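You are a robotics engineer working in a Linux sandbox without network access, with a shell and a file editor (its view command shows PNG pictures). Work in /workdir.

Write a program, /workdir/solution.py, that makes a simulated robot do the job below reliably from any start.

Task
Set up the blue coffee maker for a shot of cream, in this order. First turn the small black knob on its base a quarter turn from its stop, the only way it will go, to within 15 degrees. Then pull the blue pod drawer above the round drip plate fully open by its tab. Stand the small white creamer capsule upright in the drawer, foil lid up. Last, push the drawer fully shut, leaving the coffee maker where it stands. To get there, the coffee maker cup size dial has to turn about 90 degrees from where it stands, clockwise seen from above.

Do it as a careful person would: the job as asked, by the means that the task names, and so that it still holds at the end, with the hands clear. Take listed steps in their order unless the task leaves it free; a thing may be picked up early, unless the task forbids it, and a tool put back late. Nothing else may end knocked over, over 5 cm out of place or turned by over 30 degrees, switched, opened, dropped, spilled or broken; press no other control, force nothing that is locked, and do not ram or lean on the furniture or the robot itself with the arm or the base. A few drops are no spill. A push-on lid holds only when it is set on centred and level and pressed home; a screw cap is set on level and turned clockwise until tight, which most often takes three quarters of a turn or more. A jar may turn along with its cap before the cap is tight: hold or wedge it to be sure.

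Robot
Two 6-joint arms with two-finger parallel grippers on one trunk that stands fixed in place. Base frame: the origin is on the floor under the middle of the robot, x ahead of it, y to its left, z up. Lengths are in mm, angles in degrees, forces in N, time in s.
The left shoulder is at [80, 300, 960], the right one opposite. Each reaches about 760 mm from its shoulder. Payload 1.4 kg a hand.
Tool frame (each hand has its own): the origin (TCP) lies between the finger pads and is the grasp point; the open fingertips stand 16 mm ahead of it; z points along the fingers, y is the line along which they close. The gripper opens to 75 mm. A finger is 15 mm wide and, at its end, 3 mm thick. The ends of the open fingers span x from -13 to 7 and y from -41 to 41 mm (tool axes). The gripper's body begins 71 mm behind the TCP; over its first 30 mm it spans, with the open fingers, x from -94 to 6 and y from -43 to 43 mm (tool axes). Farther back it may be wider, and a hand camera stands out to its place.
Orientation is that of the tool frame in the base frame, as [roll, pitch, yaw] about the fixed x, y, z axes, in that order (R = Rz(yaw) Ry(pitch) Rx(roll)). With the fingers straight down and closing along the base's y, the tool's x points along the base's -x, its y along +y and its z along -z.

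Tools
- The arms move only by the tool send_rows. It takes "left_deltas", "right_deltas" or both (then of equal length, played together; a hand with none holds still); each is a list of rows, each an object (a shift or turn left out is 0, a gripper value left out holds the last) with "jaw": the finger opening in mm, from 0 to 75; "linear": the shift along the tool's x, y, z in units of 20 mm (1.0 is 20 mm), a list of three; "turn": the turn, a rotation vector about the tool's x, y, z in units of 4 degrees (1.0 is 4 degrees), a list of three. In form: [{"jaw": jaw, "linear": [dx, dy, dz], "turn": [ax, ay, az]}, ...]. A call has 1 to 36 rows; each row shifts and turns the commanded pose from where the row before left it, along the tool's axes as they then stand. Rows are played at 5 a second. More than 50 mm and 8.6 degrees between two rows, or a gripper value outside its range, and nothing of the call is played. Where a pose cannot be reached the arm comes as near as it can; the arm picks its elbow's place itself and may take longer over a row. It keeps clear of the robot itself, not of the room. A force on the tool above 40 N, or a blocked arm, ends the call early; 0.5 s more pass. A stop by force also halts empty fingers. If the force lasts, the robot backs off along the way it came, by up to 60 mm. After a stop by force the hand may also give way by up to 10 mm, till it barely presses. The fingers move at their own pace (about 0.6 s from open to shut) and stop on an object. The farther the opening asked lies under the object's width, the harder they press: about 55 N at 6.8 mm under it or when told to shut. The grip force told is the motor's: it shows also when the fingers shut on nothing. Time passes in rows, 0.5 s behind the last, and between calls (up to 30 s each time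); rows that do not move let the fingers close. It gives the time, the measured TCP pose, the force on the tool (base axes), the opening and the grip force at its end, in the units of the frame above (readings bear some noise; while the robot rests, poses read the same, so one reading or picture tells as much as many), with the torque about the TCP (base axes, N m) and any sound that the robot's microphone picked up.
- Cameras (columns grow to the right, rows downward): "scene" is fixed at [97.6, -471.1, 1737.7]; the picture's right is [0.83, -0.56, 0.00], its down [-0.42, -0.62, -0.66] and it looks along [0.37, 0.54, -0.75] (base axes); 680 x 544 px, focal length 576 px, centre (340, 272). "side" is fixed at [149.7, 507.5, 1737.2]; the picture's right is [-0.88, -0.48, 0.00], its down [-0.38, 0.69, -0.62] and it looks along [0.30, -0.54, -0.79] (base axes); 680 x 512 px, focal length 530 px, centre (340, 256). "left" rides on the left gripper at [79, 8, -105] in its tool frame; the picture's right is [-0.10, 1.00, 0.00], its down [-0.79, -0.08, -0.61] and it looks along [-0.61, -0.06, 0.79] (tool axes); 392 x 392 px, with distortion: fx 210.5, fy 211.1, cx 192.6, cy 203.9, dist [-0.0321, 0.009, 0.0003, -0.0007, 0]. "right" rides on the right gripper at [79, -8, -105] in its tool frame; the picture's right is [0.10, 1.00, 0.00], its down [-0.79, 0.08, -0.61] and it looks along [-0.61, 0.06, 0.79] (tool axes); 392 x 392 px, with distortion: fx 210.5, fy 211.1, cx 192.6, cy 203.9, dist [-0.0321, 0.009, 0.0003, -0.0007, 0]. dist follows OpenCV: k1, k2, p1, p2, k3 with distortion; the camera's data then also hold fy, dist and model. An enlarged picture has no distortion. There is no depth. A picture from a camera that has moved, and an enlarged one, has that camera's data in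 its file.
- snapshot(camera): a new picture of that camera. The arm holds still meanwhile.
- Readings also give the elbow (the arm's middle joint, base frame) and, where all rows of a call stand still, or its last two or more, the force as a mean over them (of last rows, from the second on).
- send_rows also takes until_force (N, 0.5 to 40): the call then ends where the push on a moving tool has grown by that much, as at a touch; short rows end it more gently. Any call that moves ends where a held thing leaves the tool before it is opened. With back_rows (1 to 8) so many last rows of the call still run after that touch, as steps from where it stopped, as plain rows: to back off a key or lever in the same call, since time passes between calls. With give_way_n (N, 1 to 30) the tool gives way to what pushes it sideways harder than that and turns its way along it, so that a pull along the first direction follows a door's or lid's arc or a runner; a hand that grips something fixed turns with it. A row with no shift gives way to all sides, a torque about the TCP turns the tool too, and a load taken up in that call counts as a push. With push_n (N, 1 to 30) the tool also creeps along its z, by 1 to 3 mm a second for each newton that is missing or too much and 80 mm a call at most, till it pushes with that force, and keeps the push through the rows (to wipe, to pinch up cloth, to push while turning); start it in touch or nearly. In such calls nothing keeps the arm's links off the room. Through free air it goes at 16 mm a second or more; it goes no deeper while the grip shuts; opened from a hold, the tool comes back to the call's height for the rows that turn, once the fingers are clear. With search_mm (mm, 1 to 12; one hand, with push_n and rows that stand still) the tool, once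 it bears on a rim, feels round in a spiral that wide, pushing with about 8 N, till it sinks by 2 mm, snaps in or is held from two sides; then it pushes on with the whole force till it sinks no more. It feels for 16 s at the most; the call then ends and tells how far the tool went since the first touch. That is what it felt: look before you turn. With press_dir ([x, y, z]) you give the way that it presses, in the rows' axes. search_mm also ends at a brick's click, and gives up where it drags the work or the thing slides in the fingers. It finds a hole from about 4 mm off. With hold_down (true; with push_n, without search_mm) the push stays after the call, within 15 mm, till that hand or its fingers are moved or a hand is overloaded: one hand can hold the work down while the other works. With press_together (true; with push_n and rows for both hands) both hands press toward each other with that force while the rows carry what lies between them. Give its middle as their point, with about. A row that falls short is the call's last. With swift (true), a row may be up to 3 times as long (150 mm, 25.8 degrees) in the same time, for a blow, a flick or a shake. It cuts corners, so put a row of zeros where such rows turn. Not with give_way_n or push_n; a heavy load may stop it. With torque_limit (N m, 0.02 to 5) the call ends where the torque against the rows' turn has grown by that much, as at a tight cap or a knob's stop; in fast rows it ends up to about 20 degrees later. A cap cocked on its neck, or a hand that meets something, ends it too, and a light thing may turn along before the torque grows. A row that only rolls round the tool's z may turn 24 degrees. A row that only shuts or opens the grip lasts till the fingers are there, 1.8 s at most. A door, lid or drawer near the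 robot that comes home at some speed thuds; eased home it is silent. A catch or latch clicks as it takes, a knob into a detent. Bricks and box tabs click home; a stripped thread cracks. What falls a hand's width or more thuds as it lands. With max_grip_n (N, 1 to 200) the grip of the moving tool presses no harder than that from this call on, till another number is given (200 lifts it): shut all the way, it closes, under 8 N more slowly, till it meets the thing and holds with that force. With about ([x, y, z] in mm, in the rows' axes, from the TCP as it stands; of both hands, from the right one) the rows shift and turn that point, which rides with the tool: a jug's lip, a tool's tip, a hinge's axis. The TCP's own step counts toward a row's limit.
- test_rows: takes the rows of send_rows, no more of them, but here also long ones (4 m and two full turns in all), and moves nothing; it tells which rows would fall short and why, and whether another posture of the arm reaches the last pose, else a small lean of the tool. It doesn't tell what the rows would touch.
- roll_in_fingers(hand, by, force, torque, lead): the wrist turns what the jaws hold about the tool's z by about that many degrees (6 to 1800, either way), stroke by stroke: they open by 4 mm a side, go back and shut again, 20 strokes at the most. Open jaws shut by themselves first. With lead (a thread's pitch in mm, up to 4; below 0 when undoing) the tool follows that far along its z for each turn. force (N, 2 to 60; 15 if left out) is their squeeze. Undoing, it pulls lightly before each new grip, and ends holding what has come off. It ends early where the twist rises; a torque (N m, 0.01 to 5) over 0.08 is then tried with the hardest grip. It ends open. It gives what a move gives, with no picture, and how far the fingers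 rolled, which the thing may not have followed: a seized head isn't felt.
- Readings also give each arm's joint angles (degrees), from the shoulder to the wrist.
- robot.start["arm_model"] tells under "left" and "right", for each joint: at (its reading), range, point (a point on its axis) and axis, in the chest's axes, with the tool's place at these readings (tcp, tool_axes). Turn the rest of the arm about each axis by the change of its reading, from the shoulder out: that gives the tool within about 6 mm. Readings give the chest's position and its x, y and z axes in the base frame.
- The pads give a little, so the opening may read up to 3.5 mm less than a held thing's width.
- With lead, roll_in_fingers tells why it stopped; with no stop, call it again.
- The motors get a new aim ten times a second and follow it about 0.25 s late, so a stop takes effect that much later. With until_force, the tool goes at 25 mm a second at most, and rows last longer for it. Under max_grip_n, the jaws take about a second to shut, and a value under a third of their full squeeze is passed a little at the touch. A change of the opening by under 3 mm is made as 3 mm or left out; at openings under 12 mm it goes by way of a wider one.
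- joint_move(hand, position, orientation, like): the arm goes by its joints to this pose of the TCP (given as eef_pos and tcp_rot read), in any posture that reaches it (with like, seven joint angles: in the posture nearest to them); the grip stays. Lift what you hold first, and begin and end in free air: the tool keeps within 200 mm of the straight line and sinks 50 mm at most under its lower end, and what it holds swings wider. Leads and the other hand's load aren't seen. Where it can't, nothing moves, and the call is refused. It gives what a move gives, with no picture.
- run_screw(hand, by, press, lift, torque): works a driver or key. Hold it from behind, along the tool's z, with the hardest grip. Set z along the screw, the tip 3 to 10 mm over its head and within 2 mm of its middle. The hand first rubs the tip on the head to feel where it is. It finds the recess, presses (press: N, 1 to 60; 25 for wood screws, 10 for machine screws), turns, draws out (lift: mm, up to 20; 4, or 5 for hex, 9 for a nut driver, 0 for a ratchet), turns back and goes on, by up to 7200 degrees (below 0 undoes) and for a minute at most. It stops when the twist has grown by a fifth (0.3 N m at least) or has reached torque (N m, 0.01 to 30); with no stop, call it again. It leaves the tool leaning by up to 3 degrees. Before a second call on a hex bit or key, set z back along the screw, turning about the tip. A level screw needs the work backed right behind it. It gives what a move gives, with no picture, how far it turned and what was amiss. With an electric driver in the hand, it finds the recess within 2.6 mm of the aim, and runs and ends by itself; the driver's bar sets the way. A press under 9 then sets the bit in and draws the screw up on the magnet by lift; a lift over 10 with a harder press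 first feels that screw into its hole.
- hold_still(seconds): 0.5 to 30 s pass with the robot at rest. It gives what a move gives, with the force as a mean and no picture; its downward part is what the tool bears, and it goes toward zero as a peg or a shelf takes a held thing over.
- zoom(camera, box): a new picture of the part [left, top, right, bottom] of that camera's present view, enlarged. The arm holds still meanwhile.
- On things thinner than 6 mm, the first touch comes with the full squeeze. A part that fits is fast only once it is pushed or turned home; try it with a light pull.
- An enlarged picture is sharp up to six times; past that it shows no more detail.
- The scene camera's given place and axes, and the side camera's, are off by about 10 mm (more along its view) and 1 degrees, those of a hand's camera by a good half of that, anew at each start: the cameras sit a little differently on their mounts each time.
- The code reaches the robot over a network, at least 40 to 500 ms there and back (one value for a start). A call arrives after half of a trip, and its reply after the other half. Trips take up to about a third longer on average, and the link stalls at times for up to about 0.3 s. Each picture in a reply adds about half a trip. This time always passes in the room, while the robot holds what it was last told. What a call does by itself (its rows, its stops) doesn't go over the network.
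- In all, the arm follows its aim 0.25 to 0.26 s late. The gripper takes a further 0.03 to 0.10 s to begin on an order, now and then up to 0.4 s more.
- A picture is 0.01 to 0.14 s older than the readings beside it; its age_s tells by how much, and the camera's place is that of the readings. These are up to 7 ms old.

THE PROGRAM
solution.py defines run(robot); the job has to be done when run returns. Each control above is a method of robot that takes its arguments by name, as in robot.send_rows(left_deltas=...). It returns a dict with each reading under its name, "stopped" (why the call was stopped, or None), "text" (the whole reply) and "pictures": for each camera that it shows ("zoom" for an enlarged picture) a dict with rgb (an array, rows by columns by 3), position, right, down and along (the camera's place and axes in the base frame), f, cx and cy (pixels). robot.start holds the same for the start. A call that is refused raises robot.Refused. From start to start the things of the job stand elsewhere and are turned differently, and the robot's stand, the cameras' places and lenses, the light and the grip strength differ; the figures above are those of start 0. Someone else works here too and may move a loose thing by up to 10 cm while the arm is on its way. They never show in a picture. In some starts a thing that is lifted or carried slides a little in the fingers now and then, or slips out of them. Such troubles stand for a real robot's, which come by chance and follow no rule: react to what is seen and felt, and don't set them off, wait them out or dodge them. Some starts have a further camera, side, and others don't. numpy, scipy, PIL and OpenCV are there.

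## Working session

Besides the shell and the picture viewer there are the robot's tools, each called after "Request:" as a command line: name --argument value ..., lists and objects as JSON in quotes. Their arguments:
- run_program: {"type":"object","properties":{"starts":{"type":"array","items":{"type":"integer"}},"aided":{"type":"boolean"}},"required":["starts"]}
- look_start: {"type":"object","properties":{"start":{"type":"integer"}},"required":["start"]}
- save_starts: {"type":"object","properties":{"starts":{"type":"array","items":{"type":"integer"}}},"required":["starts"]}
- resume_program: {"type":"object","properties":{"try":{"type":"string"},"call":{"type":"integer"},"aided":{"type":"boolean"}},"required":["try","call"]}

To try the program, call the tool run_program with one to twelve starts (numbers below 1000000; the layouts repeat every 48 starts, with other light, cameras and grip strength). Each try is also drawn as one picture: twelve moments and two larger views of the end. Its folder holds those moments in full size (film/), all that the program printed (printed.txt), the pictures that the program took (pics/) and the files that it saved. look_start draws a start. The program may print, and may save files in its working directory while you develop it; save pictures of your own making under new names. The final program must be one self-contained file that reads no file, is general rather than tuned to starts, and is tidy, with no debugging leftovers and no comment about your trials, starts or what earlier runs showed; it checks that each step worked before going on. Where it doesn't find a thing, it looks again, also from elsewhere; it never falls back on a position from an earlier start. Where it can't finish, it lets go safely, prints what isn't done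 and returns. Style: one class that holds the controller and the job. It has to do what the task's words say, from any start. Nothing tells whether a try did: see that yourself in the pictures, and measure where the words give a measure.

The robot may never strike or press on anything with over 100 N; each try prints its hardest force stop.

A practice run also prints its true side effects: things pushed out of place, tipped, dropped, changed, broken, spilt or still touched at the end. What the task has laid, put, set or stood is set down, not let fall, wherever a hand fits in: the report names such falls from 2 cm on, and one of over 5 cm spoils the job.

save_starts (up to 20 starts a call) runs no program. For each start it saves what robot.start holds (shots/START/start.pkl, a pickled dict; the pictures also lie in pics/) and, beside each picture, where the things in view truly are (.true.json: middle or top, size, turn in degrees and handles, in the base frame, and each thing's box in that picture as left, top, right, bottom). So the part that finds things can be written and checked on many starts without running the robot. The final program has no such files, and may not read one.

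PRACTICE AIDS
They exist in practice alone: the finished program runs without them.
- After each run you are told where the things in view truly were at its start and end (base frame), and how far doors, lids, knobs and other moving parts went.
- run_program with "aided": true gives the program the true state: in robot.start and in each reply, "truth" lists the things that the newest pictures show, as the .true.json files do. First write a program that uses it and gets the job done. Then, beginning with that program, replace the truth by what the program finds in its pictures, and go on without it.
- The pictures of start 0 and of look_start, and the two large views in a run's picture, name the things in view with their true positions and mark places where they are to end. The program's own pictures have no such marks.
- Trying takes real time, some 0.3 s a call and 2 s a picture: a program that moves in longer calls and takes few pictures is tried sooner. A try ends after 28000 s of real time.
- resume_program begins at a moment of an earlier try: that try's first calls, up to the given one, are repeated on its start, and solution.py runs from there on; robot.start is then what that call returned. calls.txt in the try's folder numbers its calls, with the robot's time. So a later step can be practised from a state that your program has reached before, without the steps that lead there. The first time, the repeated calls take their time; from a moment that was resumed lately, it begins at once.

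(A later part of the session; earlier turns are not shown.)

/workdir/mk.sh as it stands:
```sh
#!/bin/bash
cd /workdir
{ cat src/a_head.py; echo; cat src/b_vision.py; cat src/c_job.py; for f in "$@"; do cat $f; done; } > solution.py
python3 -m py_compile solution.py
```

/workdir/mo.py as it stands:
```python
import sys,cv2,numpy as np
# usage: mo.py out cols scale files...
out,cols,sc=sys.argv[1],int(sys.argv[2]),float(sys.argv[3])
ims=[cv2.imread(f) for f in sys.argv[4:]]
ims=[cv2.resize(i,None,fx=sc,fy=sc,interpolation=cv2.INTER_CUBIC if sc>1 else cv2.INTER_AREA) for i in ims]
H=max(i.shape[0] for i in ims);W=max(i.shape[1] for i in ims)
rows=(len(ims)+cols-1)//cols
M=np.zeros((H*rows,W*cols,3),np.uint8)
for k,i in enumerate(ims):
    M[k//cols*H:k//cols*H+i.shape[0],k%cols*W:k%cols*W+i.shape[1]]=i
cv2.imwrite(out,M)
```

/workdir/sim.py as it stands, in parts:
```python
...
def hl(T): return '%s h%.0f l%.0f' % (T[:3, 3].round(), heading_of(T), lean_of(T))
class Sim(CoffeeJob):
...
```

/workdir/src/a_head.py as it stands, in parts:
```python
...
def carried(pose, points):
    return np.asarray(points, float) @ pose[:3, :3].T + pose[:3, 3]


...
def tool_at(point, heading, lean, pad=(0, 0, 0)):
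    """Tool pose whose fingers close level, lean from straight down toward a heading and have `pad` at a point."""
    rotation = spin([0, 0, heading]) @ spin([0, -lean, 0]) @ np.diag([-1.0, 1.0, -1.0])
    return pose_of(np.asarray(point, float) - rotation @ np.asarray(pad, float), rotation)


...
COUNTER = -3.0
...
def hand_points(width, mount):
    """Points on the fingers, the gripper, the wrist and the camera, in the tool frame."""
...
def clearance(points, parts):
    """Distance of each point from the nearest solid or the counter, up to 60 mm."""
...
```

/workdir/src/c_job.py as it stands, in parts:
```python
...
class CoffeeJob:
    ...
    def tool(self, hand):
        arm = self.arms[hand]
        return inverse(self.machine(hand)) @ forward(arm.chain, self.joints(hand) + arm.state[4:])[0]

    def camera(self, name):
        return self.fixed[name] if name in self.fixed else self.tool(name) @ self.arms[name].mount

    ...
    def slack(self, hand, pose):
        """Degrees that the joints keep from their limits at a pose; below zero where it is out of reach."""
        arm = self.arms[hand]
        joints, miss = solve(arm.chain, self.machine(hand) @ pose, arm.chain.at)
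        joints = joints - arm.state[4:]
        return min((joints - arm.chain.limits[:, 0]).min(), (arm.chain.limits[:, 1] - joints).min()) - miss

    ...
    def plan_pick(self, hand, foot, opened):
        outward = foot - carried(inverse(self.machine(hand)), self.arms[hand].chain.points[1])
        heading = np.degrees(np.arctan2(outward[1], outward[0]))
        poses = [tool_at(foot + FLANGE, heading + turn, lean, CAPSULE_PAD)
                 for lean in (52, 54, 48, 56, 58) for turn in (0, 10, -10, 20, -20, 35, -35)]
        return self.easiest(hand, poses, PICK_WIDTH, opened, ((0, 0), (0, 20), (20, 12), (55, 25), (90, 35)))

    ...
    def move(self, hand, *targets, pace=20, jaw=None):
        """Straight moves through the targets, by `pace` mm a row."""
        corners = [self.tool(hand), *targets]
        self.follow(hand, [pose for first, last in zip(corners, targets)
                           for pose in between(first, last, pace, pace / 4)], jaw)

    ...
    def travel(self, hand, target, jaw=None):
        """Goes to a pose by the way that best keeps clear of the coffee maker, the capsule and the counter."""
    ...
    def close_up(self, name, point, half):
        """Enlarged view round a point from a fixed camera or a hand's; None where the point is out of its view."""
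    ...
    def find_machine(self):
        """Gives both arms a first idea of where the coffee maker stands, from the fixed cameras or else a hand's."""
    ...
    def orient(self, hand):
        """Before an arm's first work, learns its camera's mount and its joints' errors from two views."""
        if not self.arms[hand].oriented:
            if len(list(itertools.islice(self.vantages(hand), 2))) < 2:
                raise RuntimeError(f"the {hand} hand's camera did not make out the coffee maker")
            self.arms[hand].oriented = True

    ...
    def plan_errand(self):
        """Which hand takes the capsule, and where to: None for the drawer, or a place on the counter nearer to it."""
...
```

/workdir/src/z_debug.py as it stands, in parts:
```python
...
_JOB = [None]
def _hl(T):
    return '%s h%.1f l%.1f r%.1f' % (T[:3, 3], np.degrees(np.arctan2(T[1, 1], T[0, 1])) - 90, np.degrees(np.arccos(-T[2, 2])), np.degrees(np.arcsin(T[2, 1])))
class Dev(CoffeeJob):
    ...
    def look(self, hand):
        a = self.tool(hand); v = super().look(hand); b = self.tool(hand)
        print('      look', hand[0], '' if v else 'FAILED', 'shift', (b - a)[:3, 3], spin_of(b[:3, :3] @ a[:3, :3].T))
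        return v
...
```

```bash
cd /workdir && sed -n 341,660p src/c_job.py; cat src/z_debug.py; cat src/x1.py
```

```text
        for point, heading, lean in VANTAGES[hand]:
            pose = tool_at(point, heading, lean)
            self.travel(hand, self.leaned(hand, backed(pose, self.opened * (abs(point[1]) < 150), 0)), WIDE)
            if not self.arms[hand].calibrated:
                self.calibrate(hand)
            if self.arms[hand].calibrated and self.look(hand):
                yield hand

    def orient(self, hand):
        """Before an arm's first work, learns its camera's mount and its joints' errors from two views."""
        if not self.arms[hand].oriented:
            if len(list(itertools.islice(self.vantages(hand), 2))) < 2:
                raise RuntimeError(f"the {hand} hand's camera did not make out the coffee maker")
            self.arms[hand].oriented = True

    def viewpoints(self):
        """Cameras to try in turn: the fixed ones, then each hand's from several places."""
        yield from list(self.fixed)
        for hand in ("right", "left"):
            yield from self.vantages(hand)

    def read_dial(self):
        """Headings of the knob's mark in those fixed cameras that show it."""
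        views = {name: self.close_up(name, KNOB, 40) for name in self.fixed}
        angles = [view and pointer_angle(view, self.fixed[name]) for name, view in views.items()]
        return [angle for angle in angles if angle is not None]

    def read_drawer(self, cameras):
        """How far the drawer stands open in the first of some cameras that shows it, or None."""
        for name in cameras:
            view = self.refit(name) if name in self.fixed else self.overview(name)
            opened = view and drawer_opening(view, self.camera(name))
            if opened is not None:
                return opened
        return None

    def spot_capsule(self, name, view, middle, half):
        """Searches a level square in a camera's view for the upright capsule: where it stands, or None."""
        camera = self.camera(name)
        for lid in disc_candidates(view, camera, middle + LID, half, 4):
            close = self.close_up(name, lid, 45)
            if close is not None:
                found = fit(close, capsule_edges([0]), shifted(camera, LID - lid), spread(6, 6, 0.5, 0.2, 0.2, 0.2), 30)
                if found.quality > 0.55 and shows_print(close, found.camera):
                    return (camera @ inverse(found.camera))[:3, 3]
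        return None

    def find_capsule(self):
        """Notes where the capsule stands, in the open drawer or on the counter; None where no camera shows it."""
        floor = TRAY_FLOOR - [self.opened, 0, 0]
        for name in self.viewpoints():
            view = self.close_up(name, floor, 110) if self.placed else None
            self.foot = view and self.spot_capsule(name, view, floor, 33)
            if self.foot is None:
                self.foot = self.spot_capsule(name, self.overview(name), np.array([-20, -60, COUNTER]), 300)
            if self.foot is not None:
                return

    def sight_capsule(self, hand, foot, doubt):
        """Where the hand's camera sees the capsule stand, within some mm of where it is expected, or None."""
        view, camera = self.close_up(hand, foot + LID / 2, 40 + doubt), self.camera(hand)
        if view is None:
            return None
        found = fit(view, capsule_edges(), shifted(camera, -foot), spread(doubt, doubt, doubt / 2, 1, 1, 0.1),
                    1.5 * doubt * view.f / np.linalg.norm(foot - camera[:3, 3]), (0.92, 0.96, 1, 1.04, 1.08))
        return carried(camera @ inverse(found.camera), FLANGE) - FLANGE if found.quality > 0.5 else None

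    def check_load(self, hand):
        """Makes sure that the fingers hold the capsule, and notes how it sits in them."""
        arm = self.arms[hand]
        load, arm.load = arm.load, None
        if not 24 < self.width(hand) < 42:
            raise RuntimeError(f"the {hand} hand does not hold the capsule")
        view = self.close_up(hand, carried(self.tool(hand) @ load, LID / 2), 45)
        found = fit(view, capsule_edges(), inverse(load) @ arm.mount, spread(3, 3, 3, 6, 6, 6), 30)
        arm.load = arm.mount @ inverse(found.camera) if found.quality > 0.5 else load

    # ------------------------------------------------------------ the dial

    def stroke(self, degrees):
        """Takes the knob, turns it clockwise by some degrees and lets go."""
        hand = "left"
        self.reach(hand, tool_at(KNOB, -28 + degrees / 2, 65, KNOB_PAD))
        if not 15 < self.grip(hand, 0, 20) < 24:
            raise RuntimeError("the fingers missed the knob")
        start, pivot = self.tool(hand), pose_of(KNOB)
        self.follow(hand, [pivot @ pose_of(rotation=spin([0, 0, -angle])) @ inverse(pivot) @ start
                           for angle in np.linspace(0, degrees + np.sign(degrees), 12)[1:]])
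        self.turned -= spin_of(self.tool(hand)[:3, :3] @ start[:3, :3].T)[2]
        self.grip(hand, 32)

    def swing(self, heading):
        """Turns the open hand about the knob."""
        tool = self.tool("left")
        now = np.degrees(np.arctan2(tool[1, 1], tool[0, 1])) - 90
        self.follow("left", [tool_at(KNOB, angle, 65, KNOB_PAD) for angle in np.linspace(now, heading, 8)[1:]])

    def dial_is_set(self):
        angles = self.read_dial()
        if angles:
            if self.dial_stop is None:
                self.dial_stop = angles[0] + self.turned
            self.turned = min((wrapped(self.dial_stop - angle) for angle in angles), key=lambda a: abs(a - self.turned))
        return abs(self.turned - 90) < 7

    def turn_dial(self):
        hand, near = "left", backed(tool_at(KNOB, -15, 65, KNOB_PAD), 45, 25)
        self.orient(hand)
        self.travel(hand, near, 32)
        self.confirm(hand)
        for count in range(int(np.ceil(abs(90 - self.turned) / 33)), 0, -1):
            self.stroke(np.clip((90 - self.turned) / count, -35, 35))
            self.swing(-15)
        self.move(hand, near, pace=10)

    # ------------------------------------------------------------ the drawer

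    def drawer_is_at(self, goal, tolerance, cameras=None):
        opened = self.read_drawer(cameras or self.viewpoints())
        if opened is not None:
            self.opened = np.clip(opened, 0, TRAVEL)
        return abs(self.opened - goal) < tolerance

    def slide(self, hand, way, distance):
        """Moves the tool along the drawer's runner, gently at the end, until it has gone so far or can go no farther."""
        start, command, gone, stalls = self.tool(hand), 0.0, 0.0, 0
        while gone < distance and stalls < 2 + self.urge and command < distance + 45:
            left = distance - gone
            step = left - 12 if left > 25 else max(left - 2, 2.5)
            self.follow(hand, between(*(shifted(start, [way * x, 0, 0]) for x in (command, command + step)), 4, 1))
            command, before, gone = command + step, gone, way * (self.tool(hand) - start)[0, 3]
            stalls += left < 6 and gone - before < 0.3 * step
            if way > 0 and left < 25 and "click" in self.reading["text"]:
                break
        self.urge += 1
        return gone

    def face_drawer(self, hand, pose):
        """Looks at the coffee maker from behind a pose at the drawer, and comes to a stand-off before that pose."""
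        self.orient(hand)
        self.travel(hand, self.leaned(hand, tool_at(TAB - [self.opened + 75, -10, 5], -8, 62)), 44)
        self.confirm(hand)
        self.move(hand, backed(pose, 42, 0), pace=12)
        self.settle(hand, backed(pose, 42, 0), 3, 1)

    def open_drawer(self):
        hand = "left"
        poses = [tool_at(TAB, heading, lean, TAB_PAD) for lean in (72, 76, 80, 85, 90) for heading in (-4, -10)]
        grasp = shifted(self.easiest(hand, poses, 44, 0).pose, [-self.opened, 0, 0])
        self.face_drawer(hand, grasp)
        self.reach(hand, grasp)
        if not 20 < self.grip(hand, 0, 25) < 30:
            raise RuntimeError("the fingers missed the drawer's tab")
        self.opened = min(self.opened + self.slide(hand, -1, TRAVEL - self.opened + 1 + self.urge), TRAVEL)
        self.grip(hand, 44)
        self.move(hand, backed(self.tool(hand), 45, 0), pace=10)

    def shut_drawer(self):
        """Pushes on the drawer's front with a finger on either side of the tab."""
        hand = "left"
        touch = tool_at(DRAWER_FACE - [self.opened, 0, 0], 0, 86, FINGERTIP)
        self.face_drawer(hand, touch)
        self.move(hand, backed(touch, 6, 0), pace=6)
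        self.settle(hand, backed(touch, 6, 0), 2.5, 1)
        self.slide(hand, 1, DRAWER_FACE[0] - carried(self.tool(hand), FINGERTIP)[0] + 3 + 2 * self.urge)
        self.opened = np.clip(DRAWER_FACE[0] - carried(self.tool(hand), FINGERTIP)[0], 0, TRAVEL)
        self.move(hand, backed(self.tool(hand), 50, 0), pace=10)

    # ------------------------------------------------------------ the capsule

    def pick(self, hand, foot):
        """Takes the capsule by its flange and lifts it a little."""
        self.orient(hand)
        arm, plan = self.arms[hand], self.plan_pick(hand, foot, self.opened)
        hold = shifted(plan.pose, -foot)
        self.travel(hand, backed(plan.pose, 55, 25), PICK_WIDTH)
        self.confirm(hand)
        for doubt, back, up in ((14, 20, 12), (5, 6, 4), (3, 0, 0)):
            foot = self.sight_capsule(hand, foot, doubt)
            if foot is None:
                raise RuntimeError("the capsule is not where it was seen")
            self.move(hand, backed(shifted(hold, foot), back, up), pace=5)
        self.settle(hand, shifted(hold, foot), 2, 1)
        arm.source = self.tool(hand)
        self.grip(hand, 0, 10)
        arm.load = inverse(arm.source) @ pose_of(foot)
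        arm.load[1, 3] = 0
        self.move(hand, shifted(self.tool(hand), [0, 0, 16]), pace=4)
        self.check_load(hand)

    def poised(self, hand, foot, pose):
        """The pose with the given one's bearing at which the held capsule just touches down at a place."""
        load = pose @ self.arms[hand].load
        return shifted(pose, foot - np.r_[load[:2, 3], carried(load, CAPSULE_POINTS)[:, 2].min()])

    def set_down(self, hand, target):
        self.move(hand, shifted(target, [0, 0, 6]), pace=4)
        self.move(hand, target, pace=3)
        self.settle(hand, target, 2.5, 1)
        self.grip(hand, self.width(hand) + 11)
        self.arms[hand].load = None

    def ferry(self):
        """Brings the capsule, low over the counter, to another place on it."""
        hand, place = self.errand.hand, self.errand.place
        self.pick(hand, self.foot)
        pose = self.plan_pick(hand, place, self.opened).pose
        pose = tool_at(place, heading_of(pose), lean_of(self.arms[hand].source))
        self.travel(hand, shifted(self.poised(hand, place, pose), [0, 0, 16]))
        self.look(hand)
        self.check_load(hand)
        self.set_down(hand, self.poised(hand, place, pose))
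        self.foot = place
        self.move(hand, backed(self.tool(hand), 55, 20), pace=8)

    def put_in_drawer(self, hand):
        floor, pose = TRAY_FLOOR - [self.opened, 0, 0], self.plan_place(hand).pose
        self.travel(hand, self.leaned(hand, backed(self.poised(hand, floor, pose), 8, 46)))
        self.look(hand)
        self.check_load(hand)
        if not self.drawer_is_at(TRAVEL, 9, [*self.fixed, hand]):
            raise RuntimeError("the drawer is no longer open")
        above = self.leaned(hand, shifted(self.poised(hand, floor, pose), [0, 0, 20]))
        self.move(hand, above, pace=5)
        self.look(hand)
        self.check_load(hand)
        self.set_down(hand, self.poised(hand, floor, pose))
        self.foot, self.placed = None, True
        self.move(hand, self.leaned(hand, backed(self.tool(hand), 10, 42)), pace=6)

    def plan_errand(self):
        """Which hand takes the capsule, and where to: None for the drawer, or a place on the counter nearer to it."""
        placing = {hand: 2 * self.plan_place(hand).merit for hand in SIDES}

        def loading(foot):
            merits = {hand: min(self.plan_pick(hand, foot, TRAVEL).merit, placing[hand], AMPLE) for hand in SIDES}
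            return max(merits.items(), key=lambda item: item[1])

        hand, merit = loading(self.foot)
        errand, enough = SimpleNamespace(hand=hand, place=None), merit + 7
        if enough < AMPLE:
            hand = max(SIDES, key=lambda hand: self.plan_pick(hand, self.foot, self.opened).merit)
            for place in HANDOVERS:
                merit = min(loading(place)[1], self.plan_pick(hand, place, self.opened).merit)
                if merit > enough and np.linalg.norm(place - self.foot) > 12:
                    errand, enough = SimpleNamespace(hand=hand, place=place), merit + 3
        return errand

    def capsule_is_at_hand(self):
        self.find_capsule()
        if self.foot is None:
            raise RuntimeError("the capsule was not found")
        self.errand = self.plan_errand()
        return self.errand.place is None

    def capsule_is_in_drawer(self):
        """Whether the capsule is seen in the drawer, or was set down there and is seen nowhere else."""
        self.find_capsule()
        if self.foot is None and not self.placed:
            raise RuntimeError("the capsule was not found")
        return self.foot is None or self.foot[2] > TRAY_FLOOR[2] - 10

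    def load_capsule(self):
        self.placed = False
        if not self.drawer_is_at(TRAVEL, 8):
            return self.open_drawer()
        self.errand = self.plan_errand()
        if self.errand.place is not None:
            return self.ferry()
        self.pick(self.errand.hand, self.foot)
        self.put_in_drawer(self.errand.hand)

    # ------------------------------------------------------------ the whole

    def let_go(self):
        """Frees the hands wherever they are. A capsule that is still held is first set down where it came from."""
        for hand, arm in self.arms.items():
            if arm.load is not None and self.width(hand) > 24:
                self.travel(hand, shifted(arm.source, [0, 0, 16]))
                self.set_down(hand, arm.source)
            arm.load = None
            if self.reading[hand + "_gripper_force"] > 3:
                self.grip(hand, min(self.width(hand) + 12, WIDE))

    def persist(self, is_done, act, tries):
        """Acts, and after any trouble starts afresh, until the pictures show that a step is done."""
        trouble, self.urge = "it did not come out right", 0
        for attempt in range(tries + 1):
            try:
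                self.let_go()
                for hand in SIDES:
                    self.park(hand)
                self.survey()
                if is_done():
                    return
                if attempt < tries:
                    act()
            except (RuntimeError, self.robot.Refused) as error:
                trouble = error
        raise RuntimeError(trouble)

    def run(self):
        steps = [("turn the dial a quarter turn", self.dial_is_set, self.turn_dial, 4),
                 ("bring the capsule within reach", self.capsule_is_at_hand, self.ferry, 6),
                 ("open the drawer", lambda: self.drawer_is_at(TRAVEL, 4), self.open_drawer, 4),
                 ("stand the capsule in the drawer", self.capsule_is_in_drawer, self.load_capsule, 8),
                 ("shut the drawer", lambda: self.drawer_is_at(0, 1.5), self.shut_drawer, 4)]
        try:
            self.find_machine()
            while steps:
                self.persist(*steps[0][1:])
                del steps[0]
        except (RuntimeError, self.robot.Refused) as error:
            print(f"Not done: {'; '.join(step[0] for step in steps)}. Reason: {error}.")
        for hand in SIDES:
            self.park(hand)


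def run(robot):
    CoffeeJob(robot).run()


# ---- development wrapper
import pickle, traceback, time
np.set_printoptions(precision=1, suppress=True, linewidth=200)
_AIM = {}; _MOV = []; _N = [0]; _LOG = []
def _overlay(view, model, camera, tag):
    im = np.clip(view.rgb, 0, 255).astype(np.uint8)[..., ::-1].copy()
    im[view.hidden > 0] = im[view.hidden > 0] * 0.85 + np.array([0, 0, 25])
    p, n, o, s = find_edges(view, model, camera, 3)
    for q, oo, ss in zip(project(view, camera, p), o, s):
        cv2.circle(im, tuple(int(x + 0.5) for x in q), 1, (0, 255, 0) if ss > 0.5 and abs(oo) < 1.6 else (0, 0, 255), -1)
    cv2.putText(im, tag, (3, 14), 0, 0.45, (0, 255, 255), 1)
    return im
_fit = fit
def fit(view, model, prior, *a, **k):
    f = _fit(view, model, prior, *a, **k); _N[0] += 1
    who = traceback.extract_stack()[-2].name
    print('   fit#%d %s q%.2f n%d motion' % (_N[0], who, f.quality, f.count), motion_between(prior, f.camera, model.pivot))
    cv2.imwrite('fit%03d.jpg' % _N[0], _overlay(view, model, f.camera, '%d %s %.2f' % (_N[0], who, f.quality)))
    _LOG.append(dict(n=_N[0], who=who, rgb=view.raw, f=view.f, centre=view.centre, hidden=np.packbits(view.hidden), prior=prior, camera=f.camera, quality=f.quality, opened=_JOB[0].opened))
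    return f
_view_of = view_of
def view_of(picture):
    v = _view_of(picture); v.raw = picture['rgb']; return v
_JOB = [None]
def _hl(T):
    return '%s h%.1f l%.1f r%.1f' % (T[:3, 3], np.degrees(np.arctan2(T[1, 1], T[0, 1])) - 90, np.degrees(np.arccos(-T[2, 2])), np.degrees(np.arcsin(T[2, 1])))
class Dev(CoffeeJob):
    def send(self, hand, aims, jaw=None, **options):
        ok = super().send(hand, aims, jaw, **options); r = self.reading
        q = self.joints(hand); cmd = solve(self.arms[hand].chain, self.arms[hand].aim, q)[0]
        _MOV.append(dict(hand=hand, t=r['t'], n=len(aims), q=q, cmd=cmd, F=np.r_[r[hand + '_wrist_force'], r[hand + '_torque']], g=r[hand + '_gripper_force']))
        snd = [l for l in r['text'].split('\n') if any(w in l.lower() for w in ('sound', 'click', 'thud', 'heard'))]
        who = [f.name for f in traceback.extract_stack() if f.name not in ('send', 'follow', 'move', 'method')][-1]
        miss = (self.tool(hand) - _AIM[0])[:3, 3] if _AIM.get(0) is not None else ''; _AIM[0] = None
        print('t%.1f %s %s n%d' % (r['t'], who, hand[0], len(aims)), _hl(self.tool(hand)), 'miss', miss, 'e', cmd - q, 'el%.0f' % q[2], 'F', np.array(r[hand + '_wrist_force']).round(), 'w', r[hand + '_width'], r[hand + '_gripper_force'], r['stopped'] or '', *snd)
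        if not ok: print('TEXT', r['text'][:600])
        return ok
    def follow(self, hand, poses, *a, **k):
        _AIM[0] = poses[-1]; return super().follow(hand, poses, *a, **k)
    def look(self, hand):
        a = self.tool(hand); v = super().look(hand); b = self.tool(hand)
        print('      look', hand[0], '' if v else 'FAILED', 'shift', (b - a)[:3, 3], spin_of(b[:3, :3] @ a[:3, :3].T))
        return v
def _traced(name):
    def method(self, *a, **k):
        try: r = getattr(CoffeeJob, name)(self, *a, **k)
        except RuntimeError as e:
            print('!!', name, e); _ERR.append('%s: %s' % (name, str(e)[:50])); raise
        if name in _QUIET: return r
        print('>>', name, *[x for x in a if isinstance(x, (str, int, float))], '->', np.round(r, 1) if isinstance(r, float) else r,
              *([_hl(self.tool(a[0]) @ self.arms[a[0]].load @ np.diag([-1, 1, -1, 1])), self.arms[a[0]].load[:3, 3]] if name == 'check_load' else []))
        return r
    setattr(Dev, name, method)
_ERR = []
_QUIET = 'turn_dial open_drawer shut_drawer load_capsule ferry'.split()
for _n in 'read_dial read_drawer spot_capsule sight_capsule check_load slide capsule_is_in_drawer plan_errand survey'.split() + _QUIET:
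    if hasattr(CoffeeJob, _n): _traced(_n)
def run(robot):
    job = _JOB[0] = Dev(robot); t0 = time.process_time()
    try: job.run()
    finally:
        pickle.dump(_MOV, open('mov.pkl', 'wb')); pickle.dump(_LOG, open('fits.pkl', 'wb')); print((' ' * 1499 + '\n') * 2); print('cpu %.0f' % (time.process_time() - t0), _ERR)

def run(robot):
    job = _JOB[0] = Dev(robot); h = 'right'; arm = job.arms[h]
    job.find_machine(); job.orient(h)
    job.travel(h, tool_at((-10, -200, 75), 24, 56))
    q0 = job.joints(h); print('q0', q0, job.reading['right_joint angles'])
    def rows_to(goal):
        rows = []; a = arm.aim
        for aim in between(arm.aim, goal, 5, 2):
            step, a = inverse(a) @ aim, aim
            rows.append({"linear": (step[:3, 3] / 20).tolist(), "turn": (spin_of(step[:3, :3]) / 4).tolist()})
        return rows
    for el in (30, 24, 20, 16, 12, 8, 4):
        d = q0[2] - el; q = q0 + np.array([0, 0.48 * d, -d, 0.52 * d, 0, 0]); goal = forward(arm.chain, q)[0]
        r = robot.test_rows(right_deltas=rows_to(goal)); print('EL', el, 'test:', r['text'][:300].replace('\n', ' | '))
        job.send(h, between(arm.aim, goal, 5, 2)); r = job.reading
        print('   joints', r['right_joint angles'], 'read-goal', (read_pose(r, h) - goal)[:3, 3], [l for l in r['text'].split('\n') if not l.startswith(('left_', 'right_', 'chest', 't:'))])
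    for extra in (3, 8):
        g2 = shifted(goal, extra * level(17))
        r = robot.test_rows(right_deltas=rows_to(g2)); print('X', extra, 'test:', r['text'][:300].replace('\n', ' | '))
        job.send(h, between(arm.aim, g2, 5, 2)); r = job.reading
        print('   joints', r['right_joint angles'], 'read-goal', (read_pose(r, h) - goal)[:3, 3], [l for l in r['text'].split('\n') if not l.startswith(('left_', 'right_', 'chest', 't:'))])
    job.send(h, between(arm.aim, forward(arm.chain, q0)[0], 5, 2))
    print((' ' * 1499 + '\n') * 2)
```

```bash
cd /workdir && cat t22.py sim.py dev.py; ls runs; ls shots | head -50 | tr '\n' ' '
```

```text
exec(open('sim.py').read())
for n in range(int(sys.argv[1]),int(sys.argv[2])):
    s=Sim(n); t=time.time(); f=s.plan_ferry(s.cup); h,m=s.loader(s.cup)
    if f: h=f[0]
    p=s.plan_pick(h,s.cup,0 if f else 95)
    print('%2d'%n,s.M[:2,3].round(),s.cup[:2].round(),'direct %s %.0f'%(s.loader(s.cup)[0][0],m),'ferry',f and (f[0][0],f[1][:2],s.loader(f[1])[0][0]),'pick',hl(p.pose)[-8:],'m%.0f sl%.0f'%(p.merit,s.slack(h,p.pose)),'%.1fs'%(time.time()-t))
# offline stand-in for the planner
import os; os.environ['OMP_NUM_THREADS']='1'; os.environ['OPENBLAS_NUM_THREADS']='1'
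exec(open('/workdir/dev.py').read()+open('/workdir/src/c_job.py').read())
def hl(T): return '%s h%.0f l%.0f' % (T[:3, 3].round(), heading_of(T), lean_of(T))
class Sim(CoffeeJob):
    def __init__(s,n,M=None):
        st=pickle.load(open(f'shots/{n}/start.pkl','rb')); super().__init__(SimpleNamespace(start=st))
        M,T=truth_of(n); s.at={}; s.w=37; s.cup=np.r_[carried(inverse(M),T['plain creamer cup']['centre'])[:2],COUNTER]; s.M=M
        for h,a in s.arms.items(): a.state=np.r_[M[:3,3],-7,0,1,-1,2,0,0]
    def setM(s,x,y):
        for a in s.arms.values(): a.state[:2]=x,y
    def tool(s,h): return s.at[h]
    def width(s,h): return s.w
    def move(s,h,*T,**k):
        for t in T:
            P=between(s.at[h],t,8,3); c=s.room(h,P,s.w,s.opened,s.arms[h].load)
            print('   to',hl(t),'room %.0f'%min(c),'at',hl(P[np.argmin(c)]),'slack %.0f'%s.slack(h,t)); s.at[h]=t
        return True
exec(open('/workdir/src/a_head.py').read()+open('/workdir/src/b_vision.py').read())
import pickle,json,glob,time,sys
np.set_printoptions(precision=1,suppress=True,linewidth=170)
def truth_of(s):
    T={}
    for f in glob.glob(f'/workdir/shots/{s%48}/pics/*.true.json'):
        for t in json.load(open(f))['things']: T[t['name']]=t
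    R=spin([0,0,-7]); M=pose_of(np.array(T['coffee maker cup size dial']['centre'])-R@[-77,36,44],R)
    return M,T
def overlay(view,model,camera,scale=1,extra=None):
    im=np.clip(view.rgb,0,255).astype(np.uint8)[...,::-1].copy()
    im[view.hidden>0]=im[view.hidden>0]*0.7+np.array([0,0,50])
    im=cv2.resize(im,None,fx=scale,fy=scale,interpolation=cv2.INTER_CUBIC)
    p,n,o,s=find_edges(view,model,camera,3)
    for q,oo,ss in zip(project(view,camera,p),o,s):
        c=(0,255,0) if ss>0.5 and abs(oo)<1.6 else (0,0,255)
        cv2.circle(im,tuple(int(x) for x in (q+0.5)*scale),1,c,-1)
    return im
def montage(ims,cols,out):
    H=max(i.shape[0] for i in ims);W=max(i.shape[1] for i in ims)
    M=np.zeros((H*((len(ims)+cols-1)//cols),W*cols,3),np.uint8)
    for k,i in enumerate(ims): M[k//cols*H:k//cols*H+i.shape[0],k%cols*W:k%cols*W+i.shape[1]]=i
    cv2.imwrite(out,M)
003_start0
004_start5
005_start0
005_start1
005_start26
005_start39
005_start4
006_start0
006_start26
007_start0
008_start0
009_start0
009_start1
009_start26
010_start0
010_start11
010_start22
010_start26
011_start2
011_start22
011_start28
011_start3
011_start33
011_start5
012_start33
0 1 10 11 12 13 14 15 16 17 18 19 2 20 21 22 23 24 25 26 27 28 29 3 30 31 32 33 34 35 36 37 38 39 4 5 6 7 8 9 
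```

```bash
cd /workdir && cat > t22.py <<'E'
exec(open('sim.py').read())
for n in range(int(sys.argv[1]),int(sys.argv[2])):
    s=Sim(n); t=time.time(); s.foot=s.cup; e=s.plan_errand(); h=e.hand
    p=s.plan_pick(h,s.cup,0 if e.place is not None else 95)
    w=carried(s.M,s.cup); sh=s.arms[h].chain.points[1]
    print('%2d'%n,s.M[:2,3].round(),s.cup[:2].round(),'base',w[:2].round(),'R%.0f'%np.linalg.norm((w-sh)[:2]),h[0],None if e.place is None else e.place[:2],'pick',hl(p.pose)[-8:],'m%.0f sl%.0f'%(p.merit,s.slack(h,p.pose)),'%.1fs'%(time.time()-t))
E
nproc; for k in 0 10 20 30; do python3 t22.py $k $((k+10)) > /tmp/o$k.txt & done; wait; cat /tmp/o0.txt /tmp/o10.txt /tmp/o20.txt /tmp/o30.txt; python3 - <<'E'
import pickle,numpy as np
s=pickle.load(open('/workdir/shots/33/start.pkl','rb'))
print(s['arm_model']['right'])
E
```

```text
2
 0 [641.   4.] [   6. -145.] base [ 629. -141.] R572 r None pick  h23 l52 m24 sl49 1.7s
 1 [691.  54.] [ -80. -169.] base [ 591. -104.] R547 r [-120. -135.] pick  h28 l52 m24 sl59 3.5s
 2 [691.  54.] [ -17. -118.] base [660. -61.] R627 r [-120. -135.] pick  h39 l54 m17 sl24 5.4s
 3 [641.   4.] [-132. -120.] base [495. -99.] R576 l None pick  h-2 l52 m23 sl34 1.1s
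 4 [641.   4.] [ -10. -164.] base [ 611. -158.] R550 r None pick  h22 l52 m24 sl57 1.6s
 5 [691.  54.] [  13. -107.] base [691. -54.] R659 r [-120. -135.] pick  h29 l56 m4 sl4 5.7s
 6 [641.  54.] [  42. -141.] base [666. -91.] R622 r None pick  h27 l52 m23 sl23 1.7s
 7 [691.  54.] [ -69. -148.] base [604. -85.] R567 r [-120. -135.] pick  h29 l52 m24 sl51 3.4s
 8 [691.   4.] [ -70. -159.] base [ 602. -145.] R544 r None pick  h24 l52 m25 sl59 1.8s
 9 [691.   4.] [ -60. -139.] base [ 615. -127.] R562 r None pick  h25 l52 m24 sl53 1.8s
10 [641.   4.] [ -64. -137.] base [ 561. -124.] R512 r None pick  h27 l52 m25 sl70 1.6s
11 [741.   4.] [ -22. -133.] base [ 703. -125.] R647 r None pick  h23 l56 m11 sl17 7.7s
12 [691.   4.] [ -45. -130.] base [ 630. -120.] R579 r None pick  h25 l52 m24 sl46 1.8s
13 [641.   4.] [  60. -147.] base [ 683. -149.] R622 r None pick  h21 l52 m23 sl23 1.7s
14 [691.  54.] [ -45. -162.] base [ 627. -101.] R582 r [-120. -135.] pick  h27 l52 m24 sl45 3.6s
15 [741.   4.] [ -24. -125.] base [ 702. -117.] R648 r None pick  h23 l56 m10 sl16 7.6s
16 [741. 104.] [ -81. -129.] base [645. -14.] R633 r [-120. -135.] pick  h44 l54 m18 sl20 4.6s
17 [641.   4.] [  31. -117.] base [ 658. -116.] R607 r None pick  h45 l52 m20 sl26 0.8s
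18 [641.   4.] [   3. -156.] base [ 625. -151.] R565 r None pick  h22 l52 m24 sl52 0.8s
19 [691.  54.] [-120. -129.] base [556. -60.] R597 l None pick h-10 l52 m21 sl34 0.6s
20 [691. 104.] [ -63. -156.] base [610. -43.] R631 l None pick h-16 l54 m16 sl23 2.3s
21 [641.   4.] [  56. -151.] base [ 678. -153.] R616 r None pick  h21 l52 m24 sl27 1.7s
22 [641. 104.] [ -99. -157.] base [524. -40.] R559 l None pick h-20 l52 m26 sl54 1.1s
23 [641.  54.] [ -69. -125.] base [557. -62.] R599 l None pick ] h5 l52 m18 sl18 2.5s
24 [641.   4.] [-106. -135.] base [ 519. -117.] R476 r None pick  h30 l52 m24 sl71 1.5s
25 [741.  54.] [ -39. -169.] base [ 682. -109.] R632 r [-140. -135.] pick  h25 l54 m18 sl23 6.0s
26 [741.  54.] [-132.  -98.] base [598. -27.] R585 r [-140. -135.] pick  h35 l52 m25 sl44 3.6s
27 [691.  54.] [  32. -159.] base [ 703. -108.] R652 r [-120. -135.] pick  h24 l56 m10 sl12 5.4s
28 [691. -46.] [ -44. -166.] base [ 627. -205.] R555 r None pick  h17 l52 m24 sl55 1.8s
29 [641.   4.] [  29. -134.] base [ 653. -133.] R597 r None pick  h23 l52 m24 sl38 1.7s
30 [641. 104.] [  21. -121.] base [647. -19.] R633 r [-120. -135.] pick  h33 l54 m17 sl23 5.4s
31 [641. 104.] [   7. -118.] base [634. -14.] R623 r [-120. -135.] pick  h44 l52 m20 sl20 3.7s
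32 [741.  54.] [ -27. -137.] base [698. -79.] R656 r [-140. -135.] pick  h27 l56 m7 sl7 6.4s
33 [691.  54.] [  49. -146.] base [722. -97.] R673 r [-120. -135.] pick  h15 l58 m-7 sl-7 6.0s
34 [691.  54.] [  34. -154.] base [ 706. -103.] R656 r [-120. -135.] pick  h24 l56 m7 sl7 5.7s
35 [691.  54.] [-128. -172.] base [ 543. -101.] R612 l None pick h-34 l52 m25 sl32 0.9s
36 [691. 104.] [ -39. -125.] base [637. -15.] R626 r [-120. -135.] pick  h34 l52 m21 sl21 1.7s
37 [691.   4.] [-104. -182.] base [ 566. -164.] R505 r None pick  h23 l52 m24 sl72 0.9s
38 [641.  54.] [  -9. -148.] base [614. -92.] R573 r None pick  h28 l52 m24 sl49 0.8s
39 [741.  54.] [ -87. -165.] base [635. -99.] R590 r [-140. -135.] pick  h27 l52 m24 sl41 2.1s
{'at': [-0.25, 26.78, 0.0, 93.36, 59.88, 89.56, -0.3], 'range': [[-148.0, 173.0], [-88.0, 118.0], [0.0, 0.0], [2.0, 175.0], [-88.0, 88.0], [2.0, 178.0], [-118.0, 118.0]], 'point': [[60.0, -300.0, -40.9], [80.0, -300.1, 0.0], [80.0, -300.1, 0.0], [199.0, -300.6, 235.7], [441.0, -301.6, 164.5], [480.4, -301.8, 90.5], [440.9, -301.4, 55.2]], 'axis': [[0.0, 0.0, 1.0], [0.0044, 1.0, 0.0], [0.0, 0.0, 0.0], [0.0044, 1.0, 0.0], [0.0044, 1.0, 0.0], [-1.0, 0.0044, 0.0004], [-0.0004, 0.0076, -1.0]], 'slides': [False, False, False, False, False, False, False], 'tcp': [396.9, -300.4, -75.7], 'tool_axes': [[-1.0, -0.0008, 0.0004], [-0.0008, 1.0, 0.0076], [-0.0004, 0.0076, -1.0]]}
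```

View /workdir/runs/011_start33/film.png

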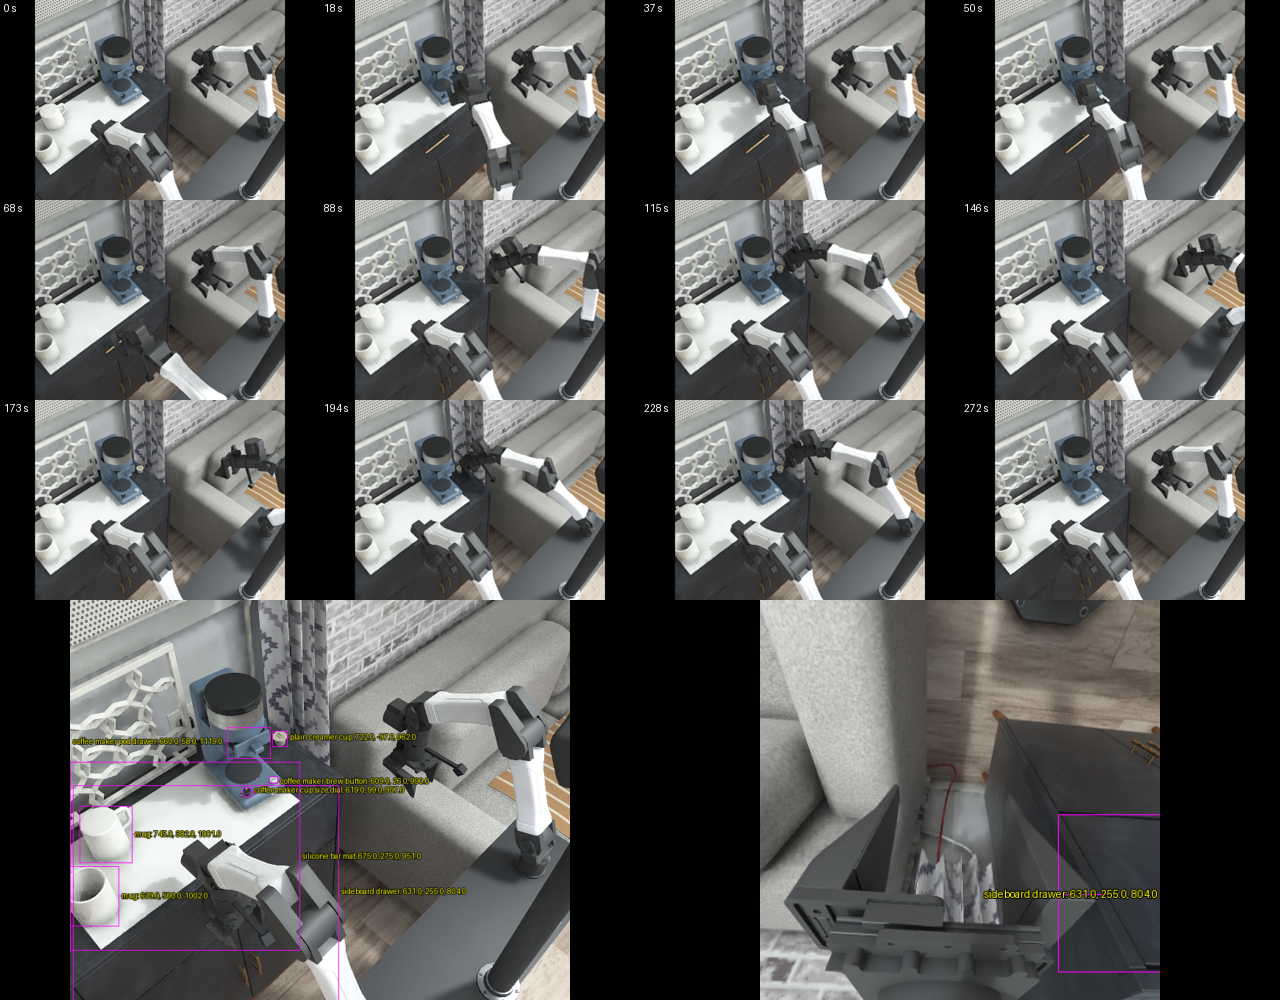

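```bash
cd /workdir && cat > src/x2.py <<'E'

def run(robot):
    job = _JOB[0] = Dev(robot); h = 'right'; arm = job.arms[h]
    job.find_machine(); job.orient(h)
    job.travel(h, tool_at((0, -150, 70), 18, 66), 58); job.look(h)
    for z in (55, 48, 44, 41, 38, 35, 32, 29, 26):
        job.move(h, tool_at((0, -150, z), 18, 66), pace=3); job.look(h)
        T = job.tool(h); c = job.camera(h); g = T @ arm.given
        print('Z', z, 'tool', _hl(T), 'cam height', (c[2, 3] - COUNTER).round(1), 'given', (g[2, 3] - COUNTER).round(1), 'model room', clearance(carried(T, hand_points(58, arm.given)), []).min().round(1))
        for n in job.fixed:
            v = job.close_up(n, c[:3, 3], 70)
            if v is not None and z in (44, 26): cv2.imwrite('cam_%s_%d.png' % (n, z), v.raw[..., ::-1])
        if job.reading['right_wrist_force'][2] > 22: break
    job.move(h, tool_at((0, -150, 70), 18, 66), pace=5)
    print((' ' * 1499 + '\n') * 2)
E
./mk.sh src/z_debug.py src/x2.py
```

```text
(no output)
```

Request:
run_program --starts '[13]' --aided true

```text
start 13: the program ran to its end; ended at 47 s after 49 calls; force stops 0; side effects: none; picture: runs/013_start13/film.png
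truly, at the start (base frame, mm): coffee maker cup size dial middle [569.0, 49.0, 997.0], turned to 0.0 degrees (shut 0.0, open 120.0); coffee maker pod drawer middle [610.0, 8.0, 1119.0], slid to 0.0 (shut 0.0, open 95.0); plain creamer cup middle [683.0, -149.0, 962.0], turned 133.0 degrees; sideboard drawer middle [581.0, 205.0, 804.0], slid to 0.0 (shut 0.0, open 254.0); mug middle [589.0, 450.0, 1002.0], turned 0.0 degrees; silicone bar mat middle [625.0, 225.0, 951.0], turned 0.0 degrees; coffee maker brew button middle [559.0, -24.0, 989.0], slid to -0.0 (shut 0.0, open 3.0); mug middle [695.0, 332.0, 1001.0], turned -75.0 degrees; coffee maker middle [641.0, 4.0, 1088.0], turned -97.0 degrees
truly, at the end (base frame, mm): coffee maker cup size dial middle [569.0, 49.0, 997.0], turned to 0.0 degrees (shut 0.0, open 120.0); coffee maker pod drawer middle [610.0, 8.0, 1119.0], slid to 0.0 (shut 0.0, open 95.0); plain creamer cup middle [683.0, -149.0, 962.0], turned 133.0 degrees; inside of the coffee maker pod drawer top [630.0, 6.0, 1111.0], turned -97.0 degrees; coffee maker brew button middle [559.0, -24.0, 989.0], slid to -0.0 (shut 0.0, open 3.0); coffee maker middle [641.0, 4.0, 1088.0], turned -97.0 degrees; coffee maker cord middle [800.0, -11.0, 957.0]; coffee maker water lid middle [633.0, 5.0, 1229.0], turned to -0.0 degrees (shut 0.0, open 100.0); coffee maker plug middle [864.0, 10.0, 1000.0], turned -90.0 degrees; sideboard drawer middle [581.0, 205.0, 804.0], slid to 0.0 (shut 0.0, open 254.0); mug middle [589.0, 450.0, 1002.0], turned 0.0 degrees; silicone bar mat middle [625.0, 225.0, 951.0], turned 0.0 degrees; mug middle [695.0, 332.0, 1001.0], turned -75.0 degrees; lattice panel middle [803.0, 220.0, 1115.0], turned -90.0 degrees
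truly, parts that move: coffee maker cup size dial turns from 0 (shut) to 120 (open) degrees: 0 at the start, 0 to 0 on the way, 0 at the end; coffee maker pod drawer slides from 0 (shut) to 95 (open) mm: 0 at the start, 0 to 0 on the way, 0 at the end; sideboard drawer slides from 0 (shut) to 254 (open) mm: 0 at the start, 0 to 0 on the way, 0 at the end; coffee maker brew button slides from 0 (shut) to 3 (open) mm: -0 at the start, -0 to -0 on the way, -0 at the end; coffee maker water lid turns from 0 (shut) to 100 (open) degrees: -0 at the start, -0 to -0 on the way, -0 at the end
```

```bash
cd /workdir && grep -A0 "^Z\|^t" runs/013_start13/printed.txt | tail -22 | sed 's/  */ /g' | cut -c1-170; ls runs/013_start13/*.png; python3 mo.py /tmp/m.png 2 1 runs/013_start13/cam_*.png
```

```text
t26.0 run r n2 [ 0.5 -149.6 45.8] h18.1 l66.4 r0.1 miss [0.5 0.4 1.8] e [ 0.1 0.2 0.7 -0.2 -0.2 0. ] el96 F [2. 1. 3.] w 58.0 0.0 
--
Z 44 tool [ -0.1 -149.8 45.3] h18.1 l66.3 r0.1 cam height 16.2 given 18.1 model room -0.8
t28.6 run r n2 [ -0.9 -150.8 40.8] h17.9 l66.0 r-0.0 miss [-0.9 -0.8 -0.2] e [ 0.2 0.9 0.3 -0.2 0.3 0.2] el96 F [3. 1. 4.] w 58.0 0.1 
--
Z 41 tool [ -0.6 -150.4 42.6] h18.0 l66.2 r-0.0 cam height 13.8 given 15.6 model room -3.2
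t31.2 run r n2 [ -0.4 -150.5 42.3] h18.1 l66.2 r0.1 miss [-0.4 -0.5 4.3] e [ 0.3 1.3 0.6 -0.7 0.5 0.3] el96 F [ 1. -0. 6.] w 58.0 0.0 
--
Z 38 tool [ -0.4 -150.5 42.6] h18.1 l66.2 r0.0 cam height 13.7 given 15.5 model room -3.3
t34.0 run r n3 [ -0.1 -150.5 42.1] h17.8 l66.3 r-0.1 miss [-0.1 -0.5 7.1] e [ 0.2 1.7 1.3 -1.6 0.2 0.3] el96 F [-0. -2. 8.] w 58.0 0.1 
--
Z 35 tool [ -0. -150.8 42.9] h17.8 l66.3 r-0.1 cam height 13.8 given 15.6 model room -3.3
t36.9 run r n4 [ -0.1 -150.4 43. ] h18.0 l66.4 r-0.0 miss [-0.1 -0.4 11. ] e [ 0.2 2. 1.8 -2. -0.4 0.4] el96 F [1. 0. 9.] w 58.0 0.1 
--
Z 32 tool [ -0.2 -150.5 42.9] h18.0 l66.4 r-0.0 cam height 13.6 given 15.5 model room -3.5
t40.0 run r n5 [ -0.6 -150. 42.8] h18.1 l66.5 r-0.0 miss [-0.6 0. 13.8] e [ 0.1 2.3 1.9 -2.4 -0.4 0.5] el96 F [ 1. -0. 12.] w 58.0 0.0 
--
Z 29 tool [ -0.3 -150.4 43.5] h18.0 l66.6 r-0.0 cam height 13.8 given 15.6 model room -3.4
t43.4 run r n6 [ -0.5 -150.5 43.8] h18.1 l66.9 r0.0 miss [-0.5 -0.5 17.8] e [ 0.2 2.7 2. -2.5 -0.2 0.6] el97 F [ 0. 0. 15.] w 58.0 0.1 
--
Z 26 tool [ -0.5 -150.7 44.2] h18.1 l66.9 r-0.0 cam height 13.8 given 15.6 model room -3.5
t46.8 run r n6 [ 0.1 -149.7 65.8] h17.8 l65.8 r0.1 miss [ 0.1 0.3 -4.2] e [ 0.2 -0.9 -0.8 0.8 0.1 0.2] el92 F [ 0. 0. -2.] w 58.0 0.1 
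runs/013_start13/cam_scene_26.png
runs/013_start13/cam_scene_44.png
runs/013_start13/cam_side_26.png
runs/013_start13/cam_side_44.png
runs/013_start13/film.png
```

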